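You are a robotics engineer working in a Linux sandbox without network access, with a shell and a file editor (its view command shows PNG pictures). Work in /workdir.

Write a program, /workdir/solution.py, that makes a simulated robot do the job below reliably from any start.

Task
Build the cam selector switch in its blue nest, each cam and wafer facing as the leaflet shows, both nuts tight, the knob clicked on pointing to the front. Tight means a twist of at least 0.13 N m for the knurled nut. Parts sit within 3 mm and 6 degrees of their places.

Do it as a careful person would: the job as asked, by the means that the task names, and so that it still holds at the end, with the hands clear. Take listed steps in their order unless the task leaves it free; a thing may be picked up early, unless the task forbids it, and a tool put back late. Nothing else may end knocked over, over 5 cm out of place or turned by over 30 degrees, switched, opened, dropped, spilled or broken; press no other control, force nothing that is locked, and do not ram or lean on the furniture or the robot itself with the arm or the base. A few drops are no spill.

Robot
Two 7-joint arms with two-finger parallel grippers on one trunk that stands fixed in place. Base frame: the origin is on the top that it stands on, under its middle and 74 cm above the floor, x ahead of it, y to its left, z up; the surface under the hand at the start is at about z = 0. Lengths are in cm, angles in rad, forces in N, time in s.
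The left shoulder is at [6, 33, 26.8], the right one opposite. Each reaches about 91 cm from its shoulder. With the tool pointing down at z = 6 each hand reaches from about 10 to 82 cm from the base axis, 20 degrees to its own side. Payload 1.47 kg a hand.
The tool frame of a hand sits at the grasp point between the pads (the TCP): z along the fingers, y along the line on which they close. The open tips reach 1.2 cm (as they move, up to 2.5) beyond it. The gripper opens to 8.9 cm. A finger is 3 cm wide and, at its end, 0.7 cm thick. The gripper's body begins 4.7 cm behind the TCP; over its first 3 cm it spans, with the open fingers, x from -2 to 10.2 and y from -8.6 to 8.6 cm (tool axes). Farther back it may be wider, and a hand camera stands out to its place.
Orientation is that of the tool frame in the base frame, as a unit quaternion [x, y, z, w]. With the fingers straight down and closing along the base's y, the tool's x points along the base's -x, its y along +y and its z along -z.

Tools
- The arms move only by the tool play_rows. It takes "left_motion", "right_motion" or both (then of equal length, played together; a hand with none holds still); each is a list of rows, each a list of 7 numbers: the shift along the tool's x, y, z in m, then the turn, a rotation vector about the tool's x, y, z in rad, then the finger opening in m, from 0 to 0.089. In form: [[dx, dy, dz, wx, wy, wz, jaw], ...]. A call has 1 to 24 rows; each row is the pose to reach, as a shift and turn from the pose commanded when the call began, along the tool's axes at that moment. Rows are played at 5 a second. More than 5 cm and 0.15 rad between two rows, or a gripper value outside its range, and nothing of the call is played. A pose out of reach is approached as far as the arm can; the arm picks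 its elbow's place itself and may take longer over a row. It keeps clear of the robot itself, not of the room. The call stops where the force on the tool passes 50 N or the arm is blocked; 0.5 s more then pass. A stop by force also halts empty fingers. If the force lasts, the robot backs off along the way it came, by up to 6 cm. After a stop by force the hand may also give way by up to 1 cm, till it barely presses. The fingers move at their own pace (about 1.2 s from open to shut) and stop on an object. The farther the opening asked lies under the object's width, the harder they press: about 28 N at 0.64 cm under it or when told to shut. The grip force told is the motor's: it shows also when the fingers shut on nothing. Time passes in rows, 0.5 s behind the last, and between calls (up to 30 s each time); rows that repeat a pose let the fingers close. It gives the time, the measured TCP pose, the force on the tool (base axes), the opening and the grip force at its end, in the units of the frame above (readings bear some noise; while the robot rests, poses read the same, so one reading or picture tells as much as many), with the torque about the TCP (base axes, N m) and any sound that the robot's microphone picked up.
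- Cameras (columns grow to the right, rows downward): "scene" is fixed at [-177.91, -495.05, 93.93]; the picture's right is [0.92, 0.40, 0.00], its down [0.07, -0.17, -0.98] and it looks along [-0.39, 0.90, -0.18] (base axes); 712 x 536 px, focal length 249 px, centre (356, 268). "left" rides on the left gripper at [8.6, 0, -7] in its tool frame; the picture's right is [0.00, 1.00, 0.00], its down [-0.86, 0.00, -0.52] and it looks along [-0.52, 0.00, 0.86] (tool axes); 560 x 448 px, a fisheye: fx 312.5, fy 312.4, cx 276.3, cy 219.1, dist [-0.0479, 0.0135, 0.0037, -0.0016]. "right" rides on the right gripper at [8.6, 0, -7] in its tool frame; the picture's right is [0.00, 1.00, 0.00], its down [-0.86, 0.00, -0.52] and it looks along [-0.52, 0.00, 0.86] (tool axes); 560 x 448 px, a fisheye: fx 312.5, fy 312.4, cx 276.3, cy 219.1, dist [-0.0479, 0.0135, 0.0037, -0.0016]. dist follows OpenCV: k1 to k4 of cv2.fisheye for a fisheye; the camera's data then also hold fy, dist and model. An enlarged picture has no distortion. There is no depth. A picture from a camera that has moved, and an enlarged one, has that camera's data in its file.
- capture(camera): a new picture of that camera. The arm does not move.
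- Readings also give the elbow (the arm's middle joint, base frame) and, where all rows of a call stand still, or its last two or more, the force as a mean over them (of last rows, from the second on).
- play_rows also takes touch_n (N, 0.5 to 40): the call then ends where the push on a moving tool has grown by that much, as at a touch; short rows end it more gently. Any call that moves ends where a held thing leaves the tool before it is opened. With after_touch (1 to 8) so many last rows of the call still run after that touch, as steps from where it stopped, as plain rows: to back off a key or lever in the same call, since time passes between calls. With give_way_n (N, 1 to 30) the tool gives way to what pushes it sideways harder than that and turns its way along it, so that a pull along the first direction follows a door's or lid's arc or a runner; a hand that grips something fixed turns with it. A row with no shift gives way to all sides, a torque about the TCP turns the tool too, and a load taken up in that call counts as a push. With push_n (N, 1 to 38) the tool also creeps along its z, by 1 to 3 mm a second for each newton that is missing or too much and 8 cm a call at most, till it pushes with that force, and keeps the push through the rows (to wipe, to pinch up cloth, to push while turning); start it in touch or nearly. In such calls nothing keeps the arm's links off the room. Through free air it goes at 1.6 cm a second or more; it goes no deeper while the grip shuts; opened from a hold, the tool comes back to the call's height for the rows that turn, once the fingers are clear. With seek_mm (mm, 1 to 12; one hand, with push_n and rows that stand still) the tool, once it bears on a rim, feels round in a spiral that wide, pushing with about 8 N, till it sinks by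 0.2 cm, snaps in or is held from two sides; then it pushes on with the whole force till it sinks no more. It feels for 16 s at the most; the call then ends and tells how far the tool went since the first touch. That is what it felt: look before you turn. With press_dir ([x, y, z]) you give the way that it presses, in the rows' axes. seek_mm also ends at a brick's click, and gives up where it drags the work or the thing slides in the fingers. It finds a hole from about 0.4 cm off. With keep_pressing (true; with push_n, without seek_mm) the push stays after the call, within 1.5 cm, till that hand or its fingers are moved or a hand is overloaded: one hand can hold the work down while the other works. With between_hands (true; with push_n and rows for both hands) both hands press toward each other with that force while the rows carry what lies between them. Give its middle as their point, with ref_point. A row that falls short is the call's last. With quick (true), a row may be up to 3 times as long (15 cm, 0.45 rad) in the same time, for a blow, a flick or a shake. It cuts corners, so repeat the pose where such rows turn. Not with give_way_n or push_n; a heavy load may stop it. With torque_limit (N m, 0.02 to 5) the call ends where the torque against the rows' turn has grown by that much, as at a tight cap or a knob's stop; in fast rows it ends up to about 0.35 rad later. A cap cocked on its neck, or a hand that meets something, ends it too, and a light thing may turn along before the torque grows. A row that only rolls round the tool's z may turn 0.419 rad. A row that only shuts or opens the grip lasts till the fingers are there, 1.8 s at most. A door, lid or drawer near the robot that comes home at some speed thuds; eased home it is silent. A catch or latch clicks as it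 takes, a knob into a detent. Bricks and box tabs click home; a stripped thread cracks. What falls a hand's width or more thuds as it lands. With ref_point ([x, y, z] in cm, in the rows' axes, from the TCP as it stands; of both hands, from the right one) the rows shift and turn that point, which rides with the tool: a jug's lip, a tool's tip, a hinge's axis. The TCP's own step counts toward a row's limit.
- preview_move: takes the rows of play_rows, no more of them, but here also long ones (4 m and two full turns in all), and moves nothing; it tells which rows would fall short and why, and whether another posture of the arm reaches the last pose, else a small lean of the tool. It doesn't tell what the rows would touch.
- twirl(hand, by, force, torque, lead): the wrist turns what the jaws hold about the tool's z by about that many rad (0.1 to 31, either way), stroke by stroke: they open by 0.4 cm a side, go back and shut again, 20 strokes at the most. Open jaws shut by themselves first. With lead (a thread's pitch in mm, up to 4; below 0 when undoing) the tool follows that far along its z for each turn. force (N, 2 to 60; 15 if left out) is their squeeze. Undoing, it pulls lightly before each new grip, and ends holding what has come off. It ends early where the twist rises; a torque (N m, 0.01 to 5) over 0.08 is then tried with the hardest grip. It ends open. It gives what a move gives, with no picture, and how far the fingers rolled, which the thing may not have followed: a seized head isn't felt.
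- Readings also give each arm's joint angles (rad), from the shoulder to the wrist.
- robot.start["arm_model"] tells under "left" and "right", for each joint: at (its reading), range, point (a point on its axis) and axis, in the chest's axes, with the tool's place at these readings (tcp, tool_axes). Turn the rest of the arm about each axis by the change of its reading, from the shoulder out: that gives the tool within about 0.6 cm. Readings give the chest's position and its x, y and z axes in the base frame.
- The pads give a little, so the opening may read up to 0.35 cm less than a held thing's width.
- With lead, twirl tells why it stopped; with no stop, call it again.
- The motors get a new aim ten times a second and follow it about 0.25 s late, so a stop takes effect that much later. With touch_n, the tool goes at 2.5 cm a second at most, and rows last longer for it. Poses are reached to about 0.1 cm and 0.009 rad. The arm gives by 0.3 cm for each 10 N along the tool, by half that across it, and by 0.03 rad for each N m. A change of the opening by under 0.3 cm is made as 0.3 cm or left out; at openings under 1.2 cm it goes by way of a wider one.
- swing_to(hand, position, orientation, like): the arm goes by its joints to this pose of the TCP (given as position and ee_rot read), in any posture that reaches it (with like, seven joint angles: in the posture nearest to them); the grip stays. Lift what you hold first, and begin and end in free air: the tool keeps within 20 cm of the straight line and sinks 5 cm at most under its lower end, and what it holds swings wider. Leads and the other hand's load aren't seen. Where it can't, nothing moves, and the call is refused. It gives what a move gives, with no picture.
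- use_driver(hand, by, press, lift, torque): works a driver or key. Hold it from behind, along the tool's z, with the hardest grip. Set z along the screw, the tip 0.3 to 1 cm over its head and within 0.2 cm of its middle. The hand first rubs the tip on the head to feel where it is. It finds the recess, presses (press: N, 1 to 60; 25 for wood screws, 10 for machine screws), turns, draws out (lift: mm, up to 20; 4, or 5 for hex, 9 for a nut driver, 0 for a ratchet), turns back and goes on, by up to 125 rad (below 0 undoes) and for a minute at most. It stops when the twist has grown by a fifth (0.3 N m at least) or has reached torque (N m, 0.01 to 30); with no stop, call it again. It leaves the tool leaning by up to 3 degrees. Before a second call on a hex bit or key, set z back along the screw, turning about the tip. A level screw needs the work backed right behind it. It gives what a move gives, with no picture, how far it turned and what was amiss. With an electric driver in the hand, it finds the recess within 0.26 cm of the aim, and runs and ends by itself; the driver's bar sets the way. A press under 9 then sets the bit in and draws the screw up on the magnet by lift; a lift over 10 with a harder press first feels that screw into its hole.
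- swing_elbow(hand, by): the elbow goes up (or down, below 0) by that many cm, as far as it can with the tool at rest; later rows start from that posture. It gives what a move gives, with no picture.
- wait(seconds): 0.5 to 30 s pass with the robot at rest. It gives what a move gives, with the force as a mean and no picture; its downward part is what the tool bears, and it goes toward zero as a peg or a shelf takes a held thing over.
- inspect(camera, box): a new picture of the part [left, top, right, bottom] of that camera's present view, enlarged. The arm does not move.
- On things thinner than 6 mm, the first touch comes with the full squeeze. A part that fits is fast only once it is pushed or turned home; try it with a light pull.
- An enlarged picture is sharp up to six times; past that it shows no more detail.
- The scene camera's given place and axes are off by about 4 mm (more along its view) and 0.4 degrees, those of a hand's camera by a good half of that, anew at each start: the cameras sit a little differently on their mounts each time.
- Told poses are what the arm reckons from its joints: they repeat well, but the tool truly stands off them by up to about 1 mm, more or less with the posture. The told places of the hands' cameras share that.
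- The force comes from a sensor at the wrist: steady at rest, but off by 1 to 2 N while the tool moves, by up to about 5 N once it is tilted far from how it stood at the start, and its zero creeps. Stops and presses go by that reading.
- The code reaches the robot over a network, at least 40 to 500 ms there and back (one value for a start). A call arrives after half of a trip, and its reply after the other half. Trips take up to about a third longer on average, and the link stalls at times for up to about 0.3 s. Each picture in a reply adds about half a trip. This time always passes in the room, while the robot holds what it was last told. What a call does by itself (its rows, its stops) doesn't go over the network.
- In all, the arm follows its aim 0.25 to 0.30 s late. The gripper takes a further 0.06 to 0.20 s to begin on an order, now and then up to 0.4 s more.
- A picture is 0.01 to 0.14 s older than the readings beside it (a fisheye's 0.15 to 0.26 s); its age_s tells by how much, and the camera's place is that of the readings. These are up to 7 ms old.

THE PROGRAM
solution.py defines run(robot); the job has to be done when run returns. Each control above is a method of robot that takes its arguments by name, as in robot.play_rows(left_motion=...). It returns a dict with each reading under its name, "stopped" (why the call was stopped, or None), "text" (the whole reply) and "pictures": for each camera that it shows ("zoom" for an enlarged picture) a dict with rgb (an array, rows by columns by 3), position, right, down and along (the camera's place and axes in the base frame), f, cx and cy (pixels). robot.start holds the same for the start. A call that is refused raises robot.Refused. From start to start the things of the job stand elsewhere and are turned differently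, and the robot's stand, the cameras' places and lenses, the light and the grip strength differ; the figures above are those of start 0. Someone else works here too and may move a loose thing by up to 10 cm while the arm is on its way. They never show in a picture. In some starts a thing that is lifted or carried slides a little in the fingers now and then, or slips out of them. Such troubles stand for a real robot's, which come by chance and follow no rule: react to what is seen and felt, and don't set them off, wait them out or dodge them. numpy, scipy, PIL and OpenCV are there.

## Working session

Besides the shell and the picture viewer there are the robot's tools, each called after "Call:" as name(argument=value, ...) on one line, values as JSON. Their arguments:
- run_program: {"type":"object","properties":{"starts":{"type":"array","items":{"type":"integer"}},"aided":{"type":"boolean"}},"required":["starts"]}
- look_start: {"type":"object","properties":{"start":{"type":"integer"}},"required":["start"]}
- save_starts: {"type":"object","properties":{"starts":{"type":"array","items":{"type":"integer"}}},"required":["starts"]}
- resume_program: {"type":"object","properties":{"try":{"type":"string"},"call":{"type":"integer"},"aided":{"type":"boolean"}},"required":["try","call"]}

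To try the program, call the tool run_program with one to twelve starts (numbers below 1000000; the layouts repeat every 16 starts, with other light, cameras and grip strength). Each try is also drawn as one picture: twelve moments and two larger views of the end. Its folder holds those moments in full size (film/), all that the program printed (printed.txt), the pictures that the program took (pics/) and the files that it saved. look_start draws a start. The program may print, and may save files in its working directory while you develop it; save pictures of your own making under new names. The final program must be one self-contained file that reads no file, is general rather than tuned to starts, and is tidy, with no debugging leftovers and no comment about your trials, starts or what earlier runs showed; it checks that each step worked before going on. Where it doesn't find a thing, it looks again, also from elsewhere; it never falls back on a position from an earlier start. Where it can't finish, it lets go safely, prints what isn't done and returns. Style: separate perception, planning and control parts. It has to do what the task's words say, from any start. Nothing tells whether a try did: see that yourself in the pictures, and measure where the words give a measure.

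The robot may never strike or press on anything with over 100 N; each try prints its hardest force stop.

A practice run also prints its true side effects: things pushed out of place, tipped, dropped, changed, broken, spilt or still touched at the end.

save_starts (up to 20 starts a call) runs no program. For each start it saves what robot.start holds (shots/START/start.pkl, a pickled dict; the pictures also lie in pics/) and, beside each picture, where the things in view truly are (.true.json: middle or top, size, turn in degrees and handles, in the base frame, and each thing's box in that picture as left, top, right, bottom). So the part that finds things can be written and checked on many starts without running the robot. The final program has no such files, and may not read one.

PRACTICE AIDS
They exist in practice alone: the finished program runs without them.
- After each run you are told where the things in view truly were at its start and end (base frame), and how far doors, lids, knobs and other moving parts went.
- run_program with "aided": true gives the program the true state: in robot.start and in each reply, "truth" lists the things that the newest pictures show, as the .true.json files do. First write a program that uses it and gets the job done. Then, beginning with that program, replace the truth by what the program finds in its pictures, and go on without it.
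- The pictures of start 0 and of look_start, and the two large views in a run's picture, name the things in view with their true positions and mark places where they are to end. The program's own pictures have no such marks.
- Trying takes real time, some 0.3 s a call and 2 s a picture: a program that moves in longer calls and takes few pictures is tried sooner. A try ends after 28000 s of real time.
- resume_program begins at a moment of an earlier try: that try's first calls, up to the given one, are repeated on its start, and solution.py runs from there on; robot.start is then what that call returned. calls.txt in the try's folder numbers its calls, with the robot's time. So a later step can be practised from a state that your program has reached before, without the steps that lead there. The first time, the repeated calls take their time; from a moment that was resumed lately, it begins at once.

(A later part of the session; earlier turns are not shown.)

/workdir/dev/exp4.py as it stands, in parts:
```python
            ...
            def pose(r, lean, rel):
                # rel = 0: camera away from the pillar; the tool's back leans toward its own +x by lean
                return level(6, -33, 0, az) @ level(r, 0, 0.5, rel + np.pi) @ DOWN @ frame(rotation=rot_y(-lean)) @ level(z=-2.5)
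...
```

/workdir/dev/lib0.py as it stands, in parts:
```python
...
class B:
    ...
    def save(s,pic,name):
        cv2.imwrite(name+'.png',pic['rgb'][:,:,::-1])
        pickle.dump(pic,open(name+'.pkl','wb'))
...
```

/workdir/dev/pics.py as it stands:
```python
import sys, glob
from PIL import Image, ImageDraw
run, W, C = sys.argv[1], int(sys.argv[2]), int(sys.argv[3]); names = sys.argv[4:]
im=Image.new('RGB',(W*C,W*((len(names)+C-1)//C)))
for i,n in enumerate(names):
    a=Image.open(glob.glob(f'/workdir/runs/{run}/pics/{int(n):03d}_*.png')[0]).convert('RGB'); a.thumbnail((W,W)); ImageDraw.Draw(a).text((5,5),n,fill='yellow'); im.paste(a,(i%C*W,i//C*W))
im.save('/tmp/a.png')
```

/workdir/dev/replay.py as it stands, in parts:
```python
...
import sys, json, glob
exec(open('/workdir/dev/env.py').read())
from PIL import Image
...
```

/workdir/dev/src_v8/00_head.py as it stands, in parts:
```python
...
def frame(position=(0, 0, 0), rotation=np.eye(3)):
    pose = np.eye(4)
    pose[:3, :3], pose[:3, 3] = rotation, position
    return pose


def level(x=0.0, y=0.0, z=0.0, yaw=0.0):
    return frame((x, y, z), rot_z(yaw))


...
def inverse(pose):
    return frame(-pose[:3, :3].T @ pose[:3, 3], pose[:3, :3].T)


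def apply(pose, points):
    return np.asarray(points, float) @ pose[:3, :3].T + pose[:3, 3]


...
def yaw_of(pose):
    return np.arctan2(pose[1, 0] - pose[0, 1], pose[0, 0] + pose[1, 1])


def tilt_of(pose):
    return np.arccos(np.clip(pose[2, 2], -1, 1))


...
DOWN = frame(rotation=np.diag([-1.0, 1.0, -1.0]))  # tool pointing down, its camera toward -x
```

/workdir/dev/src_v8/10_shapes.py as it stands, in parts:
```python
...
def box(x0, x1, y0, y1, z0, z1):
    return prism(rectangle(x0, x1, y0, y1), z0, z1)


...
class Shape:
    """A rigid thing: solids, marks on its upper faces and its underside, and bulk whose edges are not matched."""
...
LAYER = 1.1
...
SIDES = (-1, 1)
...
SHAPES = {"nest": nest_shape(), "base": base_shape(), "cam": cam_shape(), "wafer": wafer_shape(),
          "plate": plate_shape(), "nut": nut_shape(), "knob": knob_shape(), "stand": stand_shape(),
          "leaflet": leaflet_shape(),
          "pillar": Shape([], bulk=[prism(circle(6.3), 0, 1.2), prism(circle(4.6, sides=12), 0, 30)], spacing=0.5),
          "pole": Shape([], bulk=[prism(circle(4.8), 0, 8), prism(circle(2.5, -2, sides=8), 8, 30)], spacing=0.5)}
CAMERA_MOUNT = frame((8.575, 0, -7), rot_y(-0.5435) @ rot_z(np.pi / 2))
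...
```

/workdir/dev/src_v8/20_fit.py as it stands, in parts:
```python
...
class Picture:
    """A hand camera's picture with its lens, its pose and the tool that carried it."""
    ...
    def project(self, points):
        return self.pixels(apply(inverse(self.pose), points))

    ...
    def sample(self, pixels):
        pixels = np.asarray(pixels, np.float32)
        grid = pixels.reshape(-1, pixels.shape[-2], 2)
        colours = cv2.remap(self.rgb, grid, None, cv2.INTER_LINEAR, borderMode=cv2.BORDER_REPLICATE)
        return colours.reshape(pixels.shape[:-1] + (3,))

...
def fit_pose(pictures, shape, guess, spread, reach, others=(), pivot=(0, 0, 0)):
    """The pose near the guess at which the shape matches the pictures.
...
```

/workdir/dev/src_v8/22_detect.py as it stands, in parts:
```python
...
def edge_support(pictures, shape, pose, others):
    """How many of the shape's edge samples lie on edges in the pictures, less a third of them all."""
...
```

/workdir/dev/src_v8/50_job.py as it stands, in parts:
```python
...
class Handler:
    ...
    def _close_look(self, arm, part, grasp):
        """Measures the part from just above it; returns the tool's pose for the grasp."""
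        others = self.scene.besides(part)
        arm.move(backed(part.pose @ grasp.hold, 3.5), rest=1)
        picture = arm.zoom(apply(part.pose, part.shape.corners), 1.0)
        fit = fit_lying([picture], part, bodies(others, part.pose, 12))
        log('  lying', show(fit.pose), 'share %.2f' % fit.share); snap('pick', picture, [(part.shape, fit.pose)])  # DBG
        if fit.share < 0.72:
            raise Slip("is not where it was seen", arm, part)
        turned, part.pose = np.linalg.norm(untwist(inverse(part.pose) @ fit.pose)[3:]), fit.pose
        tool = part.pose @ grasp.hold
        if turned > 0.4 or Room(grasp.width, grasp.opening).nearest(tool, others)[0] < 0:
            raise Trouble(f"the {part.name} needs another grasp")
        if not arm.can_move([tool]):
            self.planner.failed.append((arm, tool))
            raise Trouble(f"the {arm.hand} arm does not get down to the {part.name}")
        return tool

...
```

```bash
cd /workdir; cat dev/src/22_detect.py dev/src/40_arm.py
```

```text
def edge_directions(rgb):
    """Edge normals, rows being the first axis, as complex numbers of twice their angle; of length 1 where clear."""
    smooth = cv2.GaussianBlur(np.log(rgb + 25), (0, 0), 1.0)
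    dx, dy = (cv2.Sobel(smooth, cv2.CV_32F, *order, scale=1 / 8) for order in ((0, 1), (1, 0)))
    xx, yy, xy = (dx * dx).sum(2), (dy * dy).sum(2), (dx * dy).sum(2)
    return (xx - yy + 2j * xy) / (xx + yy + 0.045 ** 2)


def outline_scores(spectrum, cells, tangents, weights):
    """How well an outline lies on the edges with that spectrum, for each cell as its origin."""
    kernel = np.zeros(spectrum.shape, np.complex64)
    np.add.at(kernel, tuple(np.rint(cells).astype(int).T), -weights * tangents ** 2)
    return fft.ifft2(spectrum * fft.fft2(kernel).conj()).real


def tints(colours):
    """Redness, blueness and brightness."""
    return np.log(colours + 12) @ np.array([[1, -1, 0], [0, -1, 1], [1 / 3] * 3]).T


class Map:
    """Pictures laid over one another on a level plane; edges at that height reinforce each other."""

    def __init__(self, pictures, height, area, others=(), scale=8.0):
        self.origin, self.scale = np.array([area[0], area[2]], float), scale
        rows, columns = (int(np.ceil((area[k + 1] - area[k]) * scale / 4)) for k in (0, 2))
        coarse = (np.moveaxis(np.mgrid[:rows, :columns], 0, -1) * 4 + 1.5) / scale + self.origin
        points = at_height(coarse.reshape(-1, 2), height)
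        size = (columns * 4, rows * 4)
        edges, colours = np.zeros(size[::-1], np.complex64), np.zeros(size[::-1] + (3,), np.float32)
        total = np.full(size[::-1], 1e-6, np.float32)
        for picture in pictures:
            rays = picture.pose[:3, 3] - points
            detail = picture.data["f"] * rays[:, 2] / (rays ** 2).sum(1)
            weight = (np.minimum(detail / 10, 1) ** 3 * picture.shows(points, others)).reshape(rows, columns)
            weight = cv2.resize(cv2.erode(weight.astype(np.float32), np.ones((3, 3))), size)
            if weight.max() < 0.02:
                continue
            flat = picture.sample(cv2.resize(picture.project(points).reshape(rows, columns, 2), size))
            edges += weight * edge_directions(flat)
            colours += weight[..., None] * flat
            total += weight
        self.edges, self.colours, self.seen = edges / (total + 0.02), colours / total[..., None], total > 0.02

    def tint(self, pose, spots):
        """The tint at spots on a thing, less that of the bench round it."""
        def median(outline):
            cells = np.rint((apply(pose, at_height(outline, 0))[:, :2] - self.origin) * self.scale).astype(int)
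            cells = tuple(np.clip(cells, 0, np.array(self.seen.shape) - 1).T)
            colours = self.colours[cells][self.seen[cells]] if self.seen[cells].any() else np.zeros((1, 3))
            return np.median(tints(colours), axis=0)

        reach = np.linalg.norm(spots, axis=1).max()
        return median(spots) - median(np.r_[circle(reach + 1.5), circle(reach + 2.5), circle(reach + 3.5)])

    def match(self, points, tangents, weights, yaws, spacing):
        """Where an outline shows: its score and level pose at each peak; the best come first."""
        pad = int(np.linalg.norm(points, axis=1).max() * self.scale) + 2
        rows, columns = self.edges.shape
        size = [cv2.getOptimalDFTSize(n + pad) for n in (rows, columns)]
        spectrum = fft.fft2(self.edges, size)
        best, best_yaw = np.full((rows, columns), -np.inf, np.float32), np.zeros((rows, columns), np.float32)
        for yaw in yaws:
            cells = points @ rot_z(yaw)[:2, :2].T * self.scale
            score = outline_scores(spectrum, cells, tangents * np.exp(1j * yaw), weights)[:rows, :columns]
            best_yaw[score > best] = yaw
            best = np.maximum(best, score)
        tops = np.argwhere((best == ndimage.maximum_filter(best, int(2 * spacing * self.scale) + 1)) & (best > 0.1))
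        peaks = [(best[tuple(c)], level(*(self.origin + c / self.scale), 0, best_yaw[tuple(c)])) for c in tops]
        return sorted(peaks, key=lambda peak: -peak[0])


@dataclass
class Look:
    """How a kind of thing is told from above."""
    top: float                 # the height of its upper outline
    period: float              # the turn after which that outline repeats; 0 if it is round
    spots: np.ndarray          # places on it that have its colour
    turns: int = 1             # how many yaws the outline leaves open


ENDS = np.array([(i * x, y) for i in SIDES for x in (2.75, 3.75) for y in (-1.6, -0.8, 0.8, 1.6)])
LOOKS = {"nest": Look(NEST_TOP, np.pi, circle(3.8)), "stand": Look(0.97, np.pi, ENDS[[1, 2, 9, 10]] * (0.87, 1)),
         "base": Look(DECK_TOP, np.pi, ENDS, 2), "wafer": Look(LAYER, np.pi, ENDS, 2),
         "plate": Look(PLATE_THICKNESS, np.pi, ENDS), "cam": Look(CAM_HEIGHT, 2 * np.pi, circle(0.8)),
         "knob": Look(KNOB_HEIGHT, 0, circle(1.2), 40), "nut": Look(NUT_HEIGHT, 0, circle(0.65))}

# By name: the kind, how many there are, and the tint against the bench with its usual scatter.
METAL = ((0.11, 0.2, 0.55), (0.15, 0.2, 0.35))
CATALOGUE = {"nest": ("nest", 1, ((-0.3, 0.6, 0.4), (0.25, 0.3, 0.4))),
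             "wafer": ("wafer", 4, ((0.34, 0.07, -0.1), (0.15, 0.2, 0.3))),
             "base": ("base", 1, METAL), "plate": ("plate", 1, METAL), "stand": ("stand", 1, METAL),
             "red cam": ("cam", 1, ((1.15, 0.08, 0.1), (0.4, 0.3, 0.4))),
             "yellow cam": ("cam", 1, ((0.18, -0.7, 0.45), (0.18, 0.4, 0.35))),
             "blue cam": ("cam", 1, ((-0.32, 0.8, 0.25), (0.25, 0.35, 0.4))),
             "green cam": ("cam", 1, ((-0.62, -0.34, 0.16), (0.25, 0.25, 0.4))),
             "knob": ("knob", 1, ((0.15, 0.19, -0.29), (0.18, 0.2, 0.35))),
             "nut": ("nut", 2, ((0.18, -0.25, 0.45), (0.18, 0.3, 0.3)))}
TALL = ("leaflet", "pillar", "pole")
BENCH = (0, 62, -76, 76)


@dataclass(eq=False)
class Thing:
    name: str
    kind: str
    pose: np.ndarray
    examined: bool = False     # whether its pose was found from several sides, with any height and tilt

    @property
    def shape(self):
        return SHAPES[self.kind]


def name_by_tint(kind, tint):
    """The name of that kind which suits the tint best, and its squared misfit."""
    misfits = {name: (((tint - usual) / scatter) ** 2).sum()
               for name, (own_kind, _, (usual, scatter)) in CATALOGUE.items() if own_kind == kind}
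    return min(misfits.items(), key=lambda item: item[1])


def bodies(things, near=None, reach=np.inf):
    """Shapes and poses of the things, or of those within reach of a pose."""
    return [(thing.shape, thing.pose) for thing in things
            if near is None or apart(thing.pose, near) < reach + thing.shape.radius]


def clearest(pictures, shape, pose, others, count=3):
    """The pictures that show the shape best."""
    points = apply(pose, shape.points[::max(1, len(shape.points) // 30)])
    worth = [p.shows(points, others).mean() ** 2 * p.data["f"] / np.linalg.norm(p.pose[:3, 3] - pose[:3, 3])
             for p in pictures]
    return [pictures[i] for i in np.argsort(worth)[::-1][:count] if worth[i] > 0.4 * max(worth)]


def edge_support(pictures, shape, pose, others):
    """How many of the shape's edge samples lie on edges in the pictures, less a third of them all."""
    support = 0.0
    for picture in pictures:
        _, pixels, normals = edge_samples(picture, shape, pose, others)
        if len(pixels):
            width = max(1.5, 0.08 * picture.data["f"] / np.linalg.norm(picture.pose[:3, 3] - pose[:3, 3]))
            offsets, weights = find_edges(picture, pixels, normals, 2 * width)
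            support += ((weights * np.exp(-(offsets / width) ** 2)).max(1) - 1 / 3).sum()
    return support


def best_turn(pictures, shape, pose, count, others=()):
    """Of so many yaws round the circle, the pose with the one that the pictures bear out best."""
    poses = [pose @ level(yaw=2 * np.pi * k / count) for k in range(count)]
    return max(poses, key=lambda turned: edge_support(pictures, shape, turned, others)) if count > 1 else pose


def overlap(thing, other):
    """Whether one of the things reaches over the middle of the other."""
    def covers(a, b):
        middle = apply(inverse(a.pose), b.pose[:3, 3])[:2]
        return (middle > a.shape.low[:2] - 0.3).all() and (middle < a.shape.high[:2] + 0.3).all()

    return covers(thing, other) or covers(other, thing)


def find_leaflet(pictures):
    """The leaflet's easel, by its straight front edge and the ends of that."""
    along = np.arange(-26, 26.01, 0.125)
    weights = np.where(np.abs(along) <= 21, 1.0, -1.0) / (42 * 8)
    chart = Map(pictures, 0.1, (30, 66, -60, 60))
    peaks = chart.match(np.c_[along, 0 * along], np.ones(len(along)), weights, np.arange(-2.1, -1.04, 0.008), 3)
    spots = np.array([(x, y) for x in np.linspace(-19, 19, 20) for y in (0.5, 1.0)])
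    for score, pose in peaks:
        if score > 0.3 and (chart.tint(pose, spots) - chart.tint(pose, -spots))[2] > 0.25:
            return Thing("leaflet", "leaflet", pose)
    return None


class Finder:
    """Finds things on the bench by their outlines and colours, and confirms them by their edges."""

    def __init__(self, pictures, area, known):
        self.pictures, self.area, self.known = pictures, area, list(known)
        self.screens = bodies(thing for thing in known if thing.kind in TALL)
        self.maps, self.peaks = {}, {}

    def _map(self, height):
        key = round(height * 2)
        if key not in self.maps:
            self.maps[key] = Map(self.pictures, height, self.area, self.screens)
        return self.maps[key]

    def _candidates(self, name):
        """Places with the outline and the colour of that thing, with their scores; the best come first."""
        kind = CATALOGUE[name][0]
        shape, look = SHAPES[kind], LOOKS[kind]
        chart = self._map(look.top)
        if kind not in self.peaks:
            top = shape.drawn & (np.abs(shape.points[:, 2] - look.top) < 0.03) & (np.abs(shape.tangents[:, 2]) < 0.01)
            yaws = np.arange(0, look.period, min(0.3 / shape.radius, 0.17)) if look.period else [0.0]
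            peaks = chart.match(shape.points[top, :2], shape.tangents[top, :2] @ (1, 1j), 1 / top.sum(),
                                yaws, 0.5 * shape.radius)[:40]
            self.peaks[kind] = [(score, pose, *name_by_tint(kind, chart.tint(pose, look.spots)))
                                for score, pose in peaks]
        rated = [(score - 0.04 * misfit, pose) for score, pose, named, misfit in self.peaks[kind] if named == name]
        return sorted(rated, key=lambda candidate: -candidate[0])

    def _confirm(self, thing):
        others = bodies(self.known, thing.pose, 25)
        pictures = clearest(self.pictures, thing.shape, thing.pose, others)
        if not pictures:
            return 0.0
        fit = fit_lying(pictures, thing, others)
        thing.pose = fit.pose
        return fit.share

    def find(self, name, count):
        """Up to so many things of that name which are none of the known ones."""
        found = []
        for score, pose in self._candidates(name):
            if len(found) >= count or score < 0.15:
                break
            thing = Thing(name, CATALOGUE[name][0], pose)
            if not any(overlap(thing, other) for other in self.known):
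                share = self._confirm(thing)
                log('   candidate', name, '%.2f %.2f' % (score, share), show(thing.pose))  # DBG
                if share > 0.6:
                    found.append(thing)
                    self.known.append(thing)
        return found


# ======================================================================================
# Control
# ======================================================================================


class Trouble(Exception):
    """A try at a step did not work; another one may."""


class Slip(Trouble):
    """A part got away from that arm; its pose is where it was last known."""

    def __init__(self, message, arm, part):
        super().__init__(f"the {part.name} {message}")
        self.arm, self.part = arm, part


class Lost(Exception):
    """The job cannot be finished."""


class Arm:
    """Moves one arm and takes its camera's pictures."""

    def __init__(self, robot, hand, kinematics, scene):
        self.robot, self.hand, self.side = robot, hand, 1 if hand == "left" else -1
        self.kinematics, self.scene, self.partner = kinematics, scene, None
        self.lens = robot.start["pictures"][hand]
        self.correction = np.eye(4)        # the camera's true pose in its told one
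        self.parked = self.heard_snap = False
        self.load = self.grasp = None      # the thing in the fingers, and how it was taken
        self.hold = None                   # the tool's pose in that thing's frame, as last measured
        self._read(robot.start)
        self.aim, self.jaw = self.tool, min(self.opening, WIDEST)

    @property
    def load_pose(self):
        return self.tool @ inverse(self.hold)

    def _read(self, reply):
        def own(name):
            return reply[f"{self.hand}_{name}"]

        self.tool = frame(own("position"), Rotation.from_quat(own("ee_rot")).as_matrix())
        self.joints, self.opening = np.array(own("joint angles")), own("finger_gap")
        self.force, self.moment = np.array(own("force")), np.array(own("moment"))
        self.stopped = reply.get("stopped")
        sounds = [line for line in reply.get("text", "").splitlines() if line.startswith("heard")]
        self.heard_snap |= any("snap" in line or "click" in line for line in sounds)
        self.reply, self.sounds = reply, sounds  # DBG

    def _arrive(self, reply, goal):
        """Keeps the commanded pose as the reference for the next rows, unless the tool ended somewhere else."""
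        self._read(reply)
        miss, give = untwist(inverse(goal) @ self.tool), 0.035 * np.linalg.norm(self.force)
        arrived = not self.stopped and np.linalg.norm(miss[:3]) < 0.6 + give and np.linalg.norm(miss[3:]) < 0.05
        log('    ', self.hand[0], 't %.1f' % self.reply['clock'], show(self.tool), 'miss', miss[:3], 'F', self.force, 'Mz', self.moment[2], 'gap', self.opening, self.stopped or ('' if arrived else 'NOT ARRIVED ' + self.reply['text'][:200].replace('\n', ' | ')), *self.sounds)  # DBG
        self.aim = goal if arrived else self.tool
        return arrived

    def _motion(self, rows):
        return {f"{self.hand}_motion": [[*map(float, np.r_[row[:3] / 100, row[3:]]), self.jaw / 100] for row in rows]}

    def _play(self, rows, **options):
        try:
            reply = self.robot.play_rows(**self._motion(rows), **options)
        except self.robot.Refused as refusal:
            print('DBG refused', refusal)
            self.stopped = str(refusal)
            return False
        return self._arrive(reply, self.aim @ twist(rows[-1]))

    # ---- straight moves

    def follow(self, goals, step=3.0, rest=0, **options):
        """Goes through the poses, so many cm a row, and rests so many rows; tells whether it got to the last."""
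        poses = [self.aim, *goals]
        legs = np.array([untwist(inverse(a) @ b) for a, b in zip(poses, goals)])
        lengths = np.maximum(np.linalg.norm(legs[:, :3], axis=1) / step, np.linalg.norm(legs[:, 3:], axis=1) / 0.13)
        marks = np.r_[0, np.cumsum(lengths + 1e-6)]
        places = np.interp(np.linspace(0, marks[-1], int(np.ceil(marks[-1])) + 1), marks, range(len(marks)))
        way = [poses[int(place)] @ twist(legs[int(place)] * (place % 1)) for place in places[1:-1]]
        way += [goals[-1]] * (1 + rest)
        return all(self._play([untwist(inverse(self.aim) @ pose) for pose in way[first:first + 24]], **options)
                   for first in range(0, len(way), 24))

    def move(self, goal, step=3.0, rest=0, **options):
        return self.follow([goal], step, rest, **options)

    def rise(self, height=TRANSIT):
        """Draws the hand back along its axis to that height; straight up if it leans far."""
        climb, steepness = height - self.aim[2, 3], -self.aim[2, 2]
        if climb > 0.5:
            self.move(backed(self.aim, climb / steepness) if steepness > 0.8 else raised(self.aim, climb))

    def roll(self, angle, sink=0.0, **options):
        """Turns about the tool's axis while going so far along it."""
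        count = max(1, int(np.ceil(abs(angle) / 0.4)))
        self._play([np.array([0, 0, sink, 0, 0, angle]) * (k + 1) / count for k in range(count)], **options)

    def roll_to(self, angle):
        """Turns till the last joint stands at that angle, counted about the tool's axis."""
        self.roll(angle - self.joints[6] * self.kinematics.senses[6])

    def set_jaw(self, opening):
        self.jaw = float(np.clip(opening, 0, WIDEST))
        self.move(self.aim, rest=1)

    def can_move(self, goals):
        """Whether straight moves through the goals stay in reach and clear of the robot itself."""
        rows = [untwist(inverse(self.aim) @ goal) for goal in goals]
        for before, row in zip(rows, rows[1:]):
            if np.linalg.norm(row[3:] - before[3:]) > np.pi:
                row[3:] -= 2 * np.pi * unit(row[3:])
        text = self.robot.preview_move(**self._motion(rows))["text"]
        if "every row is in reach" not in text: log('     preview', text[:300])  # DBG
        return "every row is in reach" in text

    # ---- swings

    def _swing(self, posture, goal):
        try:
            reply = self.robot.swing_to(hand=self.hand, position=goal[:3, 3].tolist(), like=posture.tolist(),
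                                        orientation=Rotation.from_matrix(goal[:3, :3]).as_quat().tolist())
        except self.robot.Refused:
            import sys; log('     swing refused', show(goal), self.joints, posture, str(sys.exc_info()[1])[:300])  # DBG
            return False
        log('     swing', posture, 'off', np.abs(posture - reply[self.hand + '_joint angles']).max().round(2))  # DBG
        return self._arrive(reply, goal)

    def _router(self):
        outline = Room(0, self.opening).corners
        if self.load:
            outline = np.r_[outline, apply(inverse(self.hold), self.load.shape.corners)]
        return Router(self.kinematics, outline, self.scene.things)

    def _swing_to(self, posture, goal):
        """Goes by clear swings to the tool pose, in that posture; tells whether it got there."""
        router = self._router()
        self.parked, self.stopped = False, None
        for _ in range(10):
            start = self.joints
            route = router.route(start, posture)
            if route is None or self.stopped:
                log('     no route', start, posture, self.stopped)  # DBG
                break
            last = len(route) == 1
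            if not self._swing(route[0], goal if last else self.kinematics.tool_at(route[0])):
                router.refused.append((start, route[0]))
            elif last:
                return True
        return False

    def travel(self, *goals):
        """Swings to the first pose, in a posture from which straight moves lead on through the others."""
        self.partner.park()
        self.rise()
        for _, posture in self.kinematics.site_postures(goals, self.joints):
            if self._swing_to(posture, goals[0]) and (len(goals) == 1 or self.can_move(goals[1:])):
                return True
            if self.stopped:
                break
        return False

    def carry(self, goal, onward):
        """Takes the load to a tool pose from which it can go on; low over the bench, where a fall does no harm."""
        for _, posture in self.kinematics.site_postures([goal, onward], self.joints)[:2]:
            for way in self._router().low_ways(self.joints, posture, self.aim, goal):
                if self.can_move(way + [onward]):
                    return self.follow(way, step=2.5)
        print('DBG high carry', self.load.name)
        return self.travel(raised(goal, max(2.0, TRANSIT - goal[2, 3])), goal, onward) and self.move(goal)

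    def park(self):
        """Takes the arm out to its side."""
        if not self.parked:
            self.rise()
            posture = self.kinematics.raised_posture(1.4 * self.side, reach=0.8)
            self.parked = self._swing_to(posture, self.kinematics.tool_at(posture))

    # ---- pictures

    def picture_from(self, data):
        return Picture(data, self.tool, self.opening, self.correction)

    def look(self):
        self.move(self.aim)
        return self.picture_from(self.robot.capture(camera=self.hand)["pictures"][self.hand])

    def zoom(self, points, border):
        """An enlarged picture of the square round these points."""
        local = apply(inverse(self.tool @ CAMERA_MOUNT @ self.correction), points)
        pixels = lens_pixels(self.lens, local)
        size = np.array(self.lens["rgb"].shape[1::-1])
        half = np.ptp(pixels, axis=0).max() / 2 + border * self.lens["f"] / np.linalg.norm(local.mean(0))
        half = np.clip(half, 45, size.min() / 2 - 1)
        middle = np.clip((pixels.min(0) + pixels.max(0)) / 2, half, size - 1 - half)
        corners = [int(round(v)) for v in (*(middle - half), *(middle + half))]
        return self.picture_from(self.robot.inspect(camera=self.hand, box=corners)["pictures"]["zoom"])
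```

```bash
cd /workdir; cat dev/src/*.py | grep -v DBG | cmp - solution.py && echo same; cmp solution.py runs/060_start129/solution.py && echo same_as_run; python3 dev/pics.py 060_start129 400 4 239 256 268 278 295 299 302 308 319 321 329 335
```

```text
same
same_as_run
```

View /tmp/a.png

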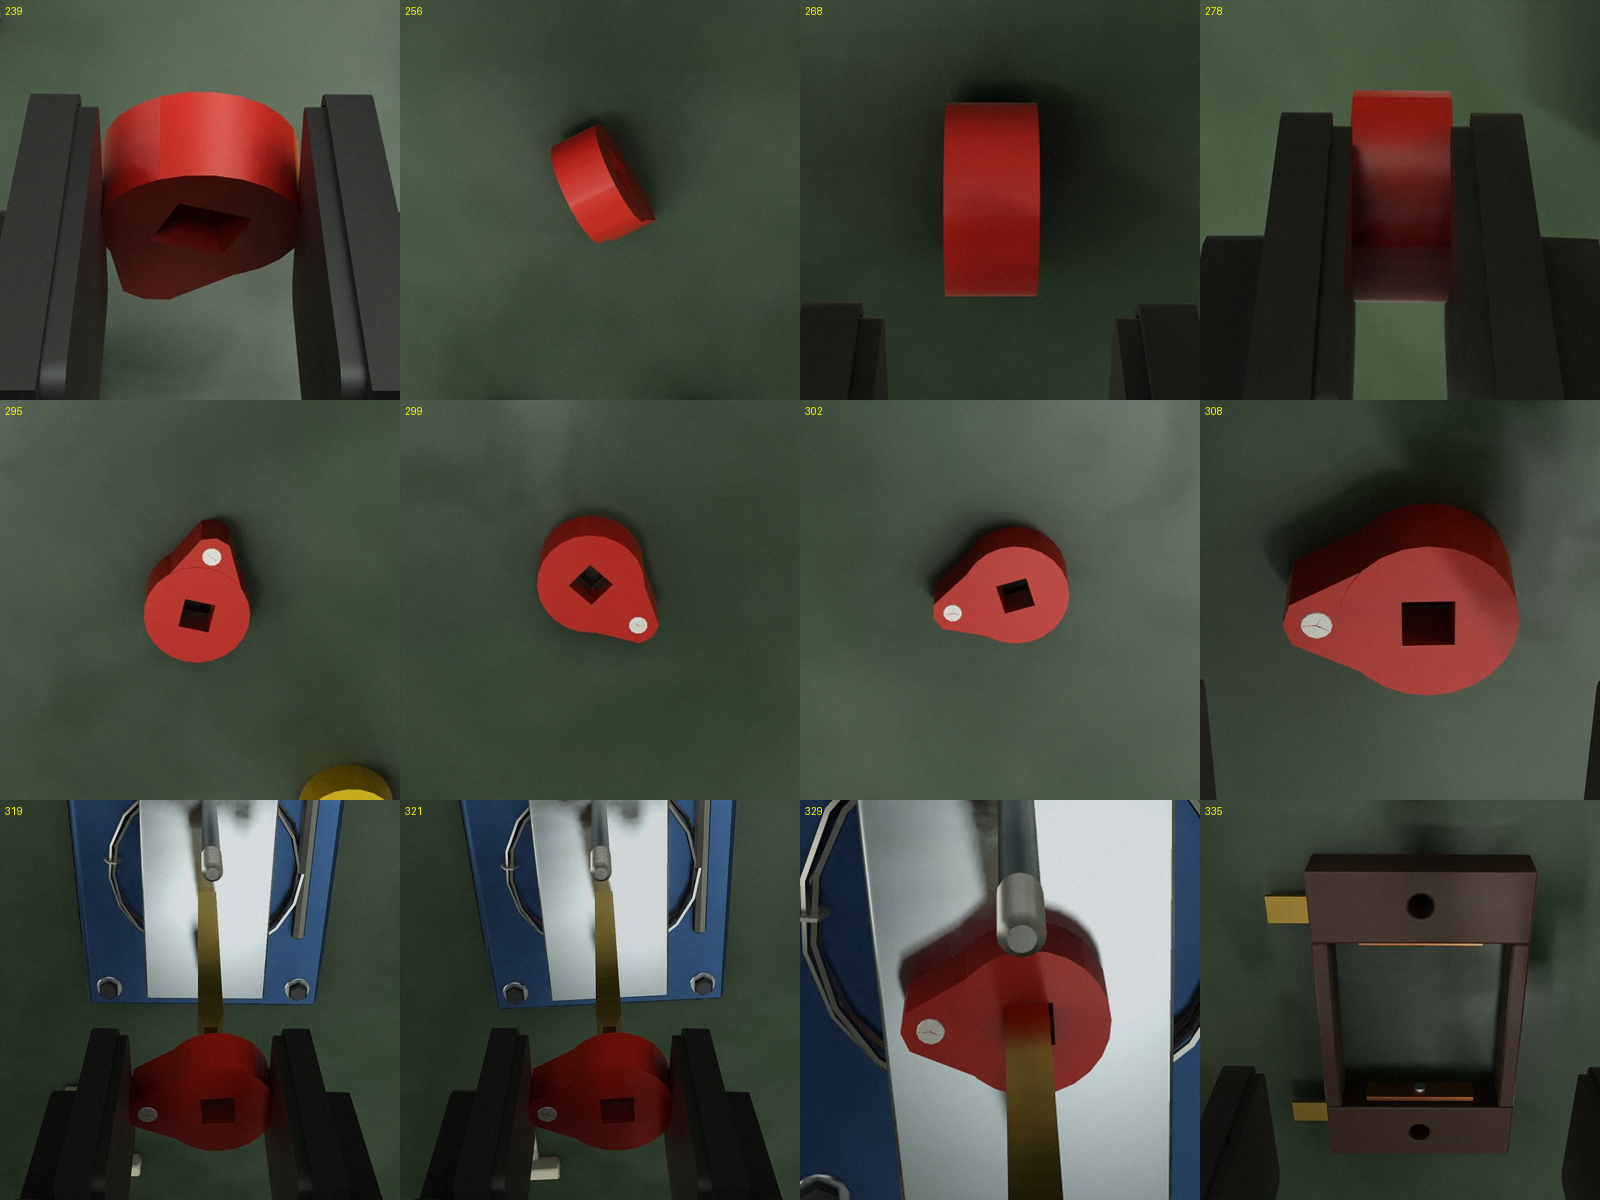

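```bash
cd /workdir; python3 dev/pics.py 060_start129 500 3 335 348 360 363 366 372 383 392 425
```

```text
(no output)
```

View /tmp/a.png

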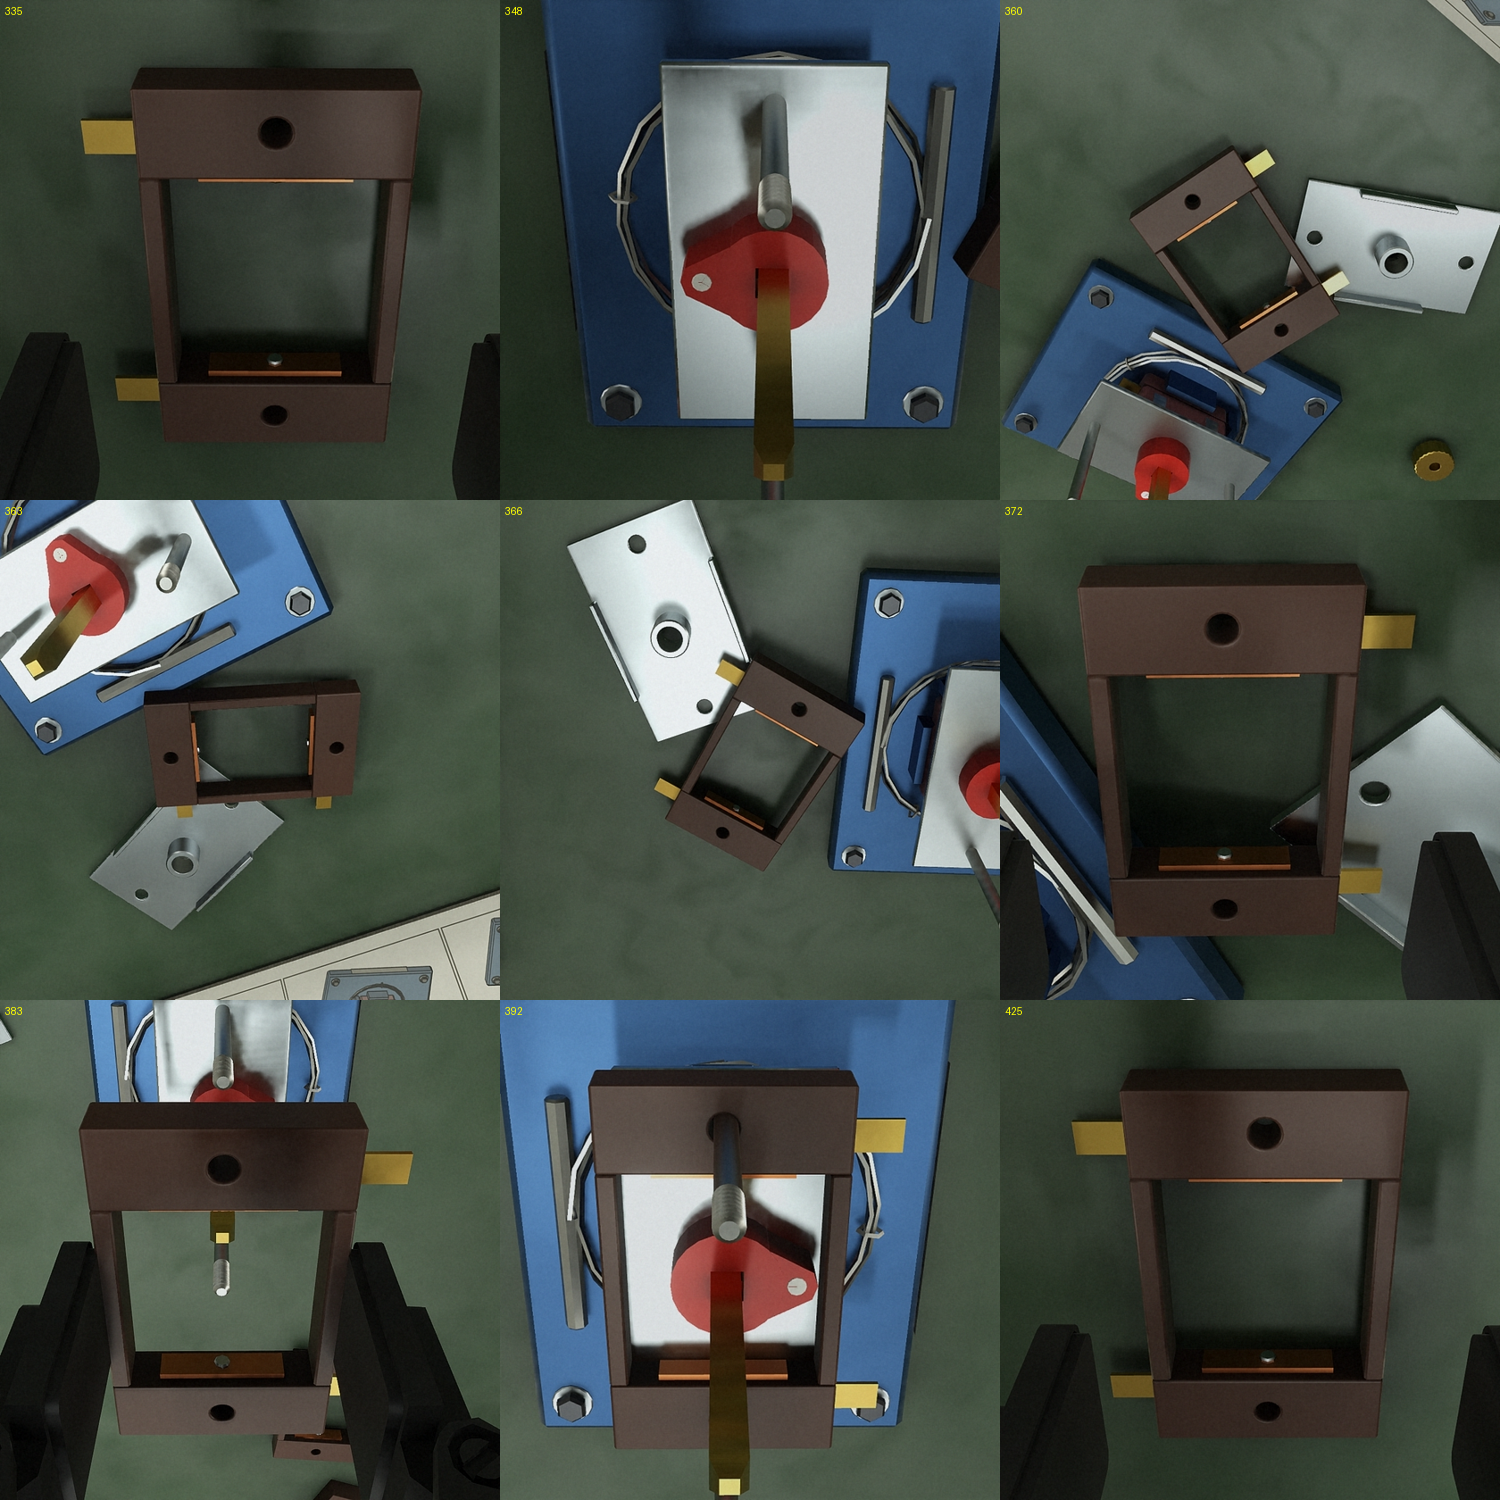

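```bash
cd /workdir; cat dev/env.py; cat > /tmp/faces.py <<'EOF'
import sys, json, glob
exec(open('/workdir/dev/env.py').read())
from PIL import Image
run='060_start129'
def load(n):
    f=glob.glob(f'runs/{run}/pics/{n:03d}_zoom.json')[0]
    d=json.load(open(f)); d['rgb']=np.array(Image.open(f[:-4]+'png').convert('RGB'))
    tool=frame(d['position'],np.c_[d['right'],d['down'],d['along']])@inverse(CAMERA_MOUNT)
    return Picture(d,tool,5.86,np.eye(4))
W=SHAPES['wafer']
outs=[]
for n in (335,372,425,489,671):
    p=load(n)
    best=None
    for yaw in (0,np.pi):
        for dx in (-1,0,1):
            c=apply(p.tool,(dx,0,3.5+1.9)); g=level(c[0],c[1],0,yaw_of(p.tool@DOWN)+yaw)
            fit=fit_pose([p],W,g,(0.6,0.6,0.5,0.1,0.1,0.15),1.0)
            fit=fit_pose([p],W,fit.pose,(0.2,0.2,0.2,0.05,0.05,0.05),0.3)
            s=edge_support([p],W,fit.pose,[])
            if best is None or s>best[0]: best=(s,fit)
    fit=best[1]
    tabs=Shape([box(i*2.68,i*3.33,-3.46,-2.5,0.53,0.6) for i in SIDES],spacing=0.03)
    t=fit_pose([p],tabs,fit.pose,(0,0,0.2,0,0,0),0.2,[(Shape(W.solids[:4]),fit.pose)])
    print(n,'share %.2f'%fit.share,'tilt %.1f'%np.degrees(tilt_of(fit.pose)),'z %.2f'%fit.pose[2,3],'tab dz %.3f (%.2f)'%(t.pose[2,3]-fit.pose[2,3],t.share))
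    g=np.mgrid[-4.5:4.5:0.0125,-3.8:2.8:0.0125]
    pts=np.dstack([g[0],g[1],np.full(g[0].shape,LAYER)])
    im=p.sample(p.project(apply(fit.pose,pts.reshape(-1,3))).reshape(g[0].shape+(2,)))
    outs.append(np.clip(255*(im/255)**0.6,0,255).astype(np.uint8))
Image.fromarray(np.hstack(outs[:3])).save('/tmp/a.png')
EOF
python3 /tmp/faces.py
```

```text
import glob, json
for _f in sorted(glob.glob('/workdir/dev/src/*.py')) + ['/workdir/dev/dbg.py']:
    exec(compile(open(_f).read(), _f, 'exec'))
335 share 0.99 tilt 0.1 z -0.23 tab dz 0.029 (1.00)
372 share 0.98 tilt 9.3 z 0.48 tab dz 0.008 (1.00)
425 share 0.99 tilt 0.1 z -0.21 tab dz 0.026 (1.00)
489 share 0.62 tilt 6.9 z -0.23 tab dz 0.006 (0.91)
671 share 0.98 tilt 0.1 z -0.17 tab dz 0.016 (0.99)
```

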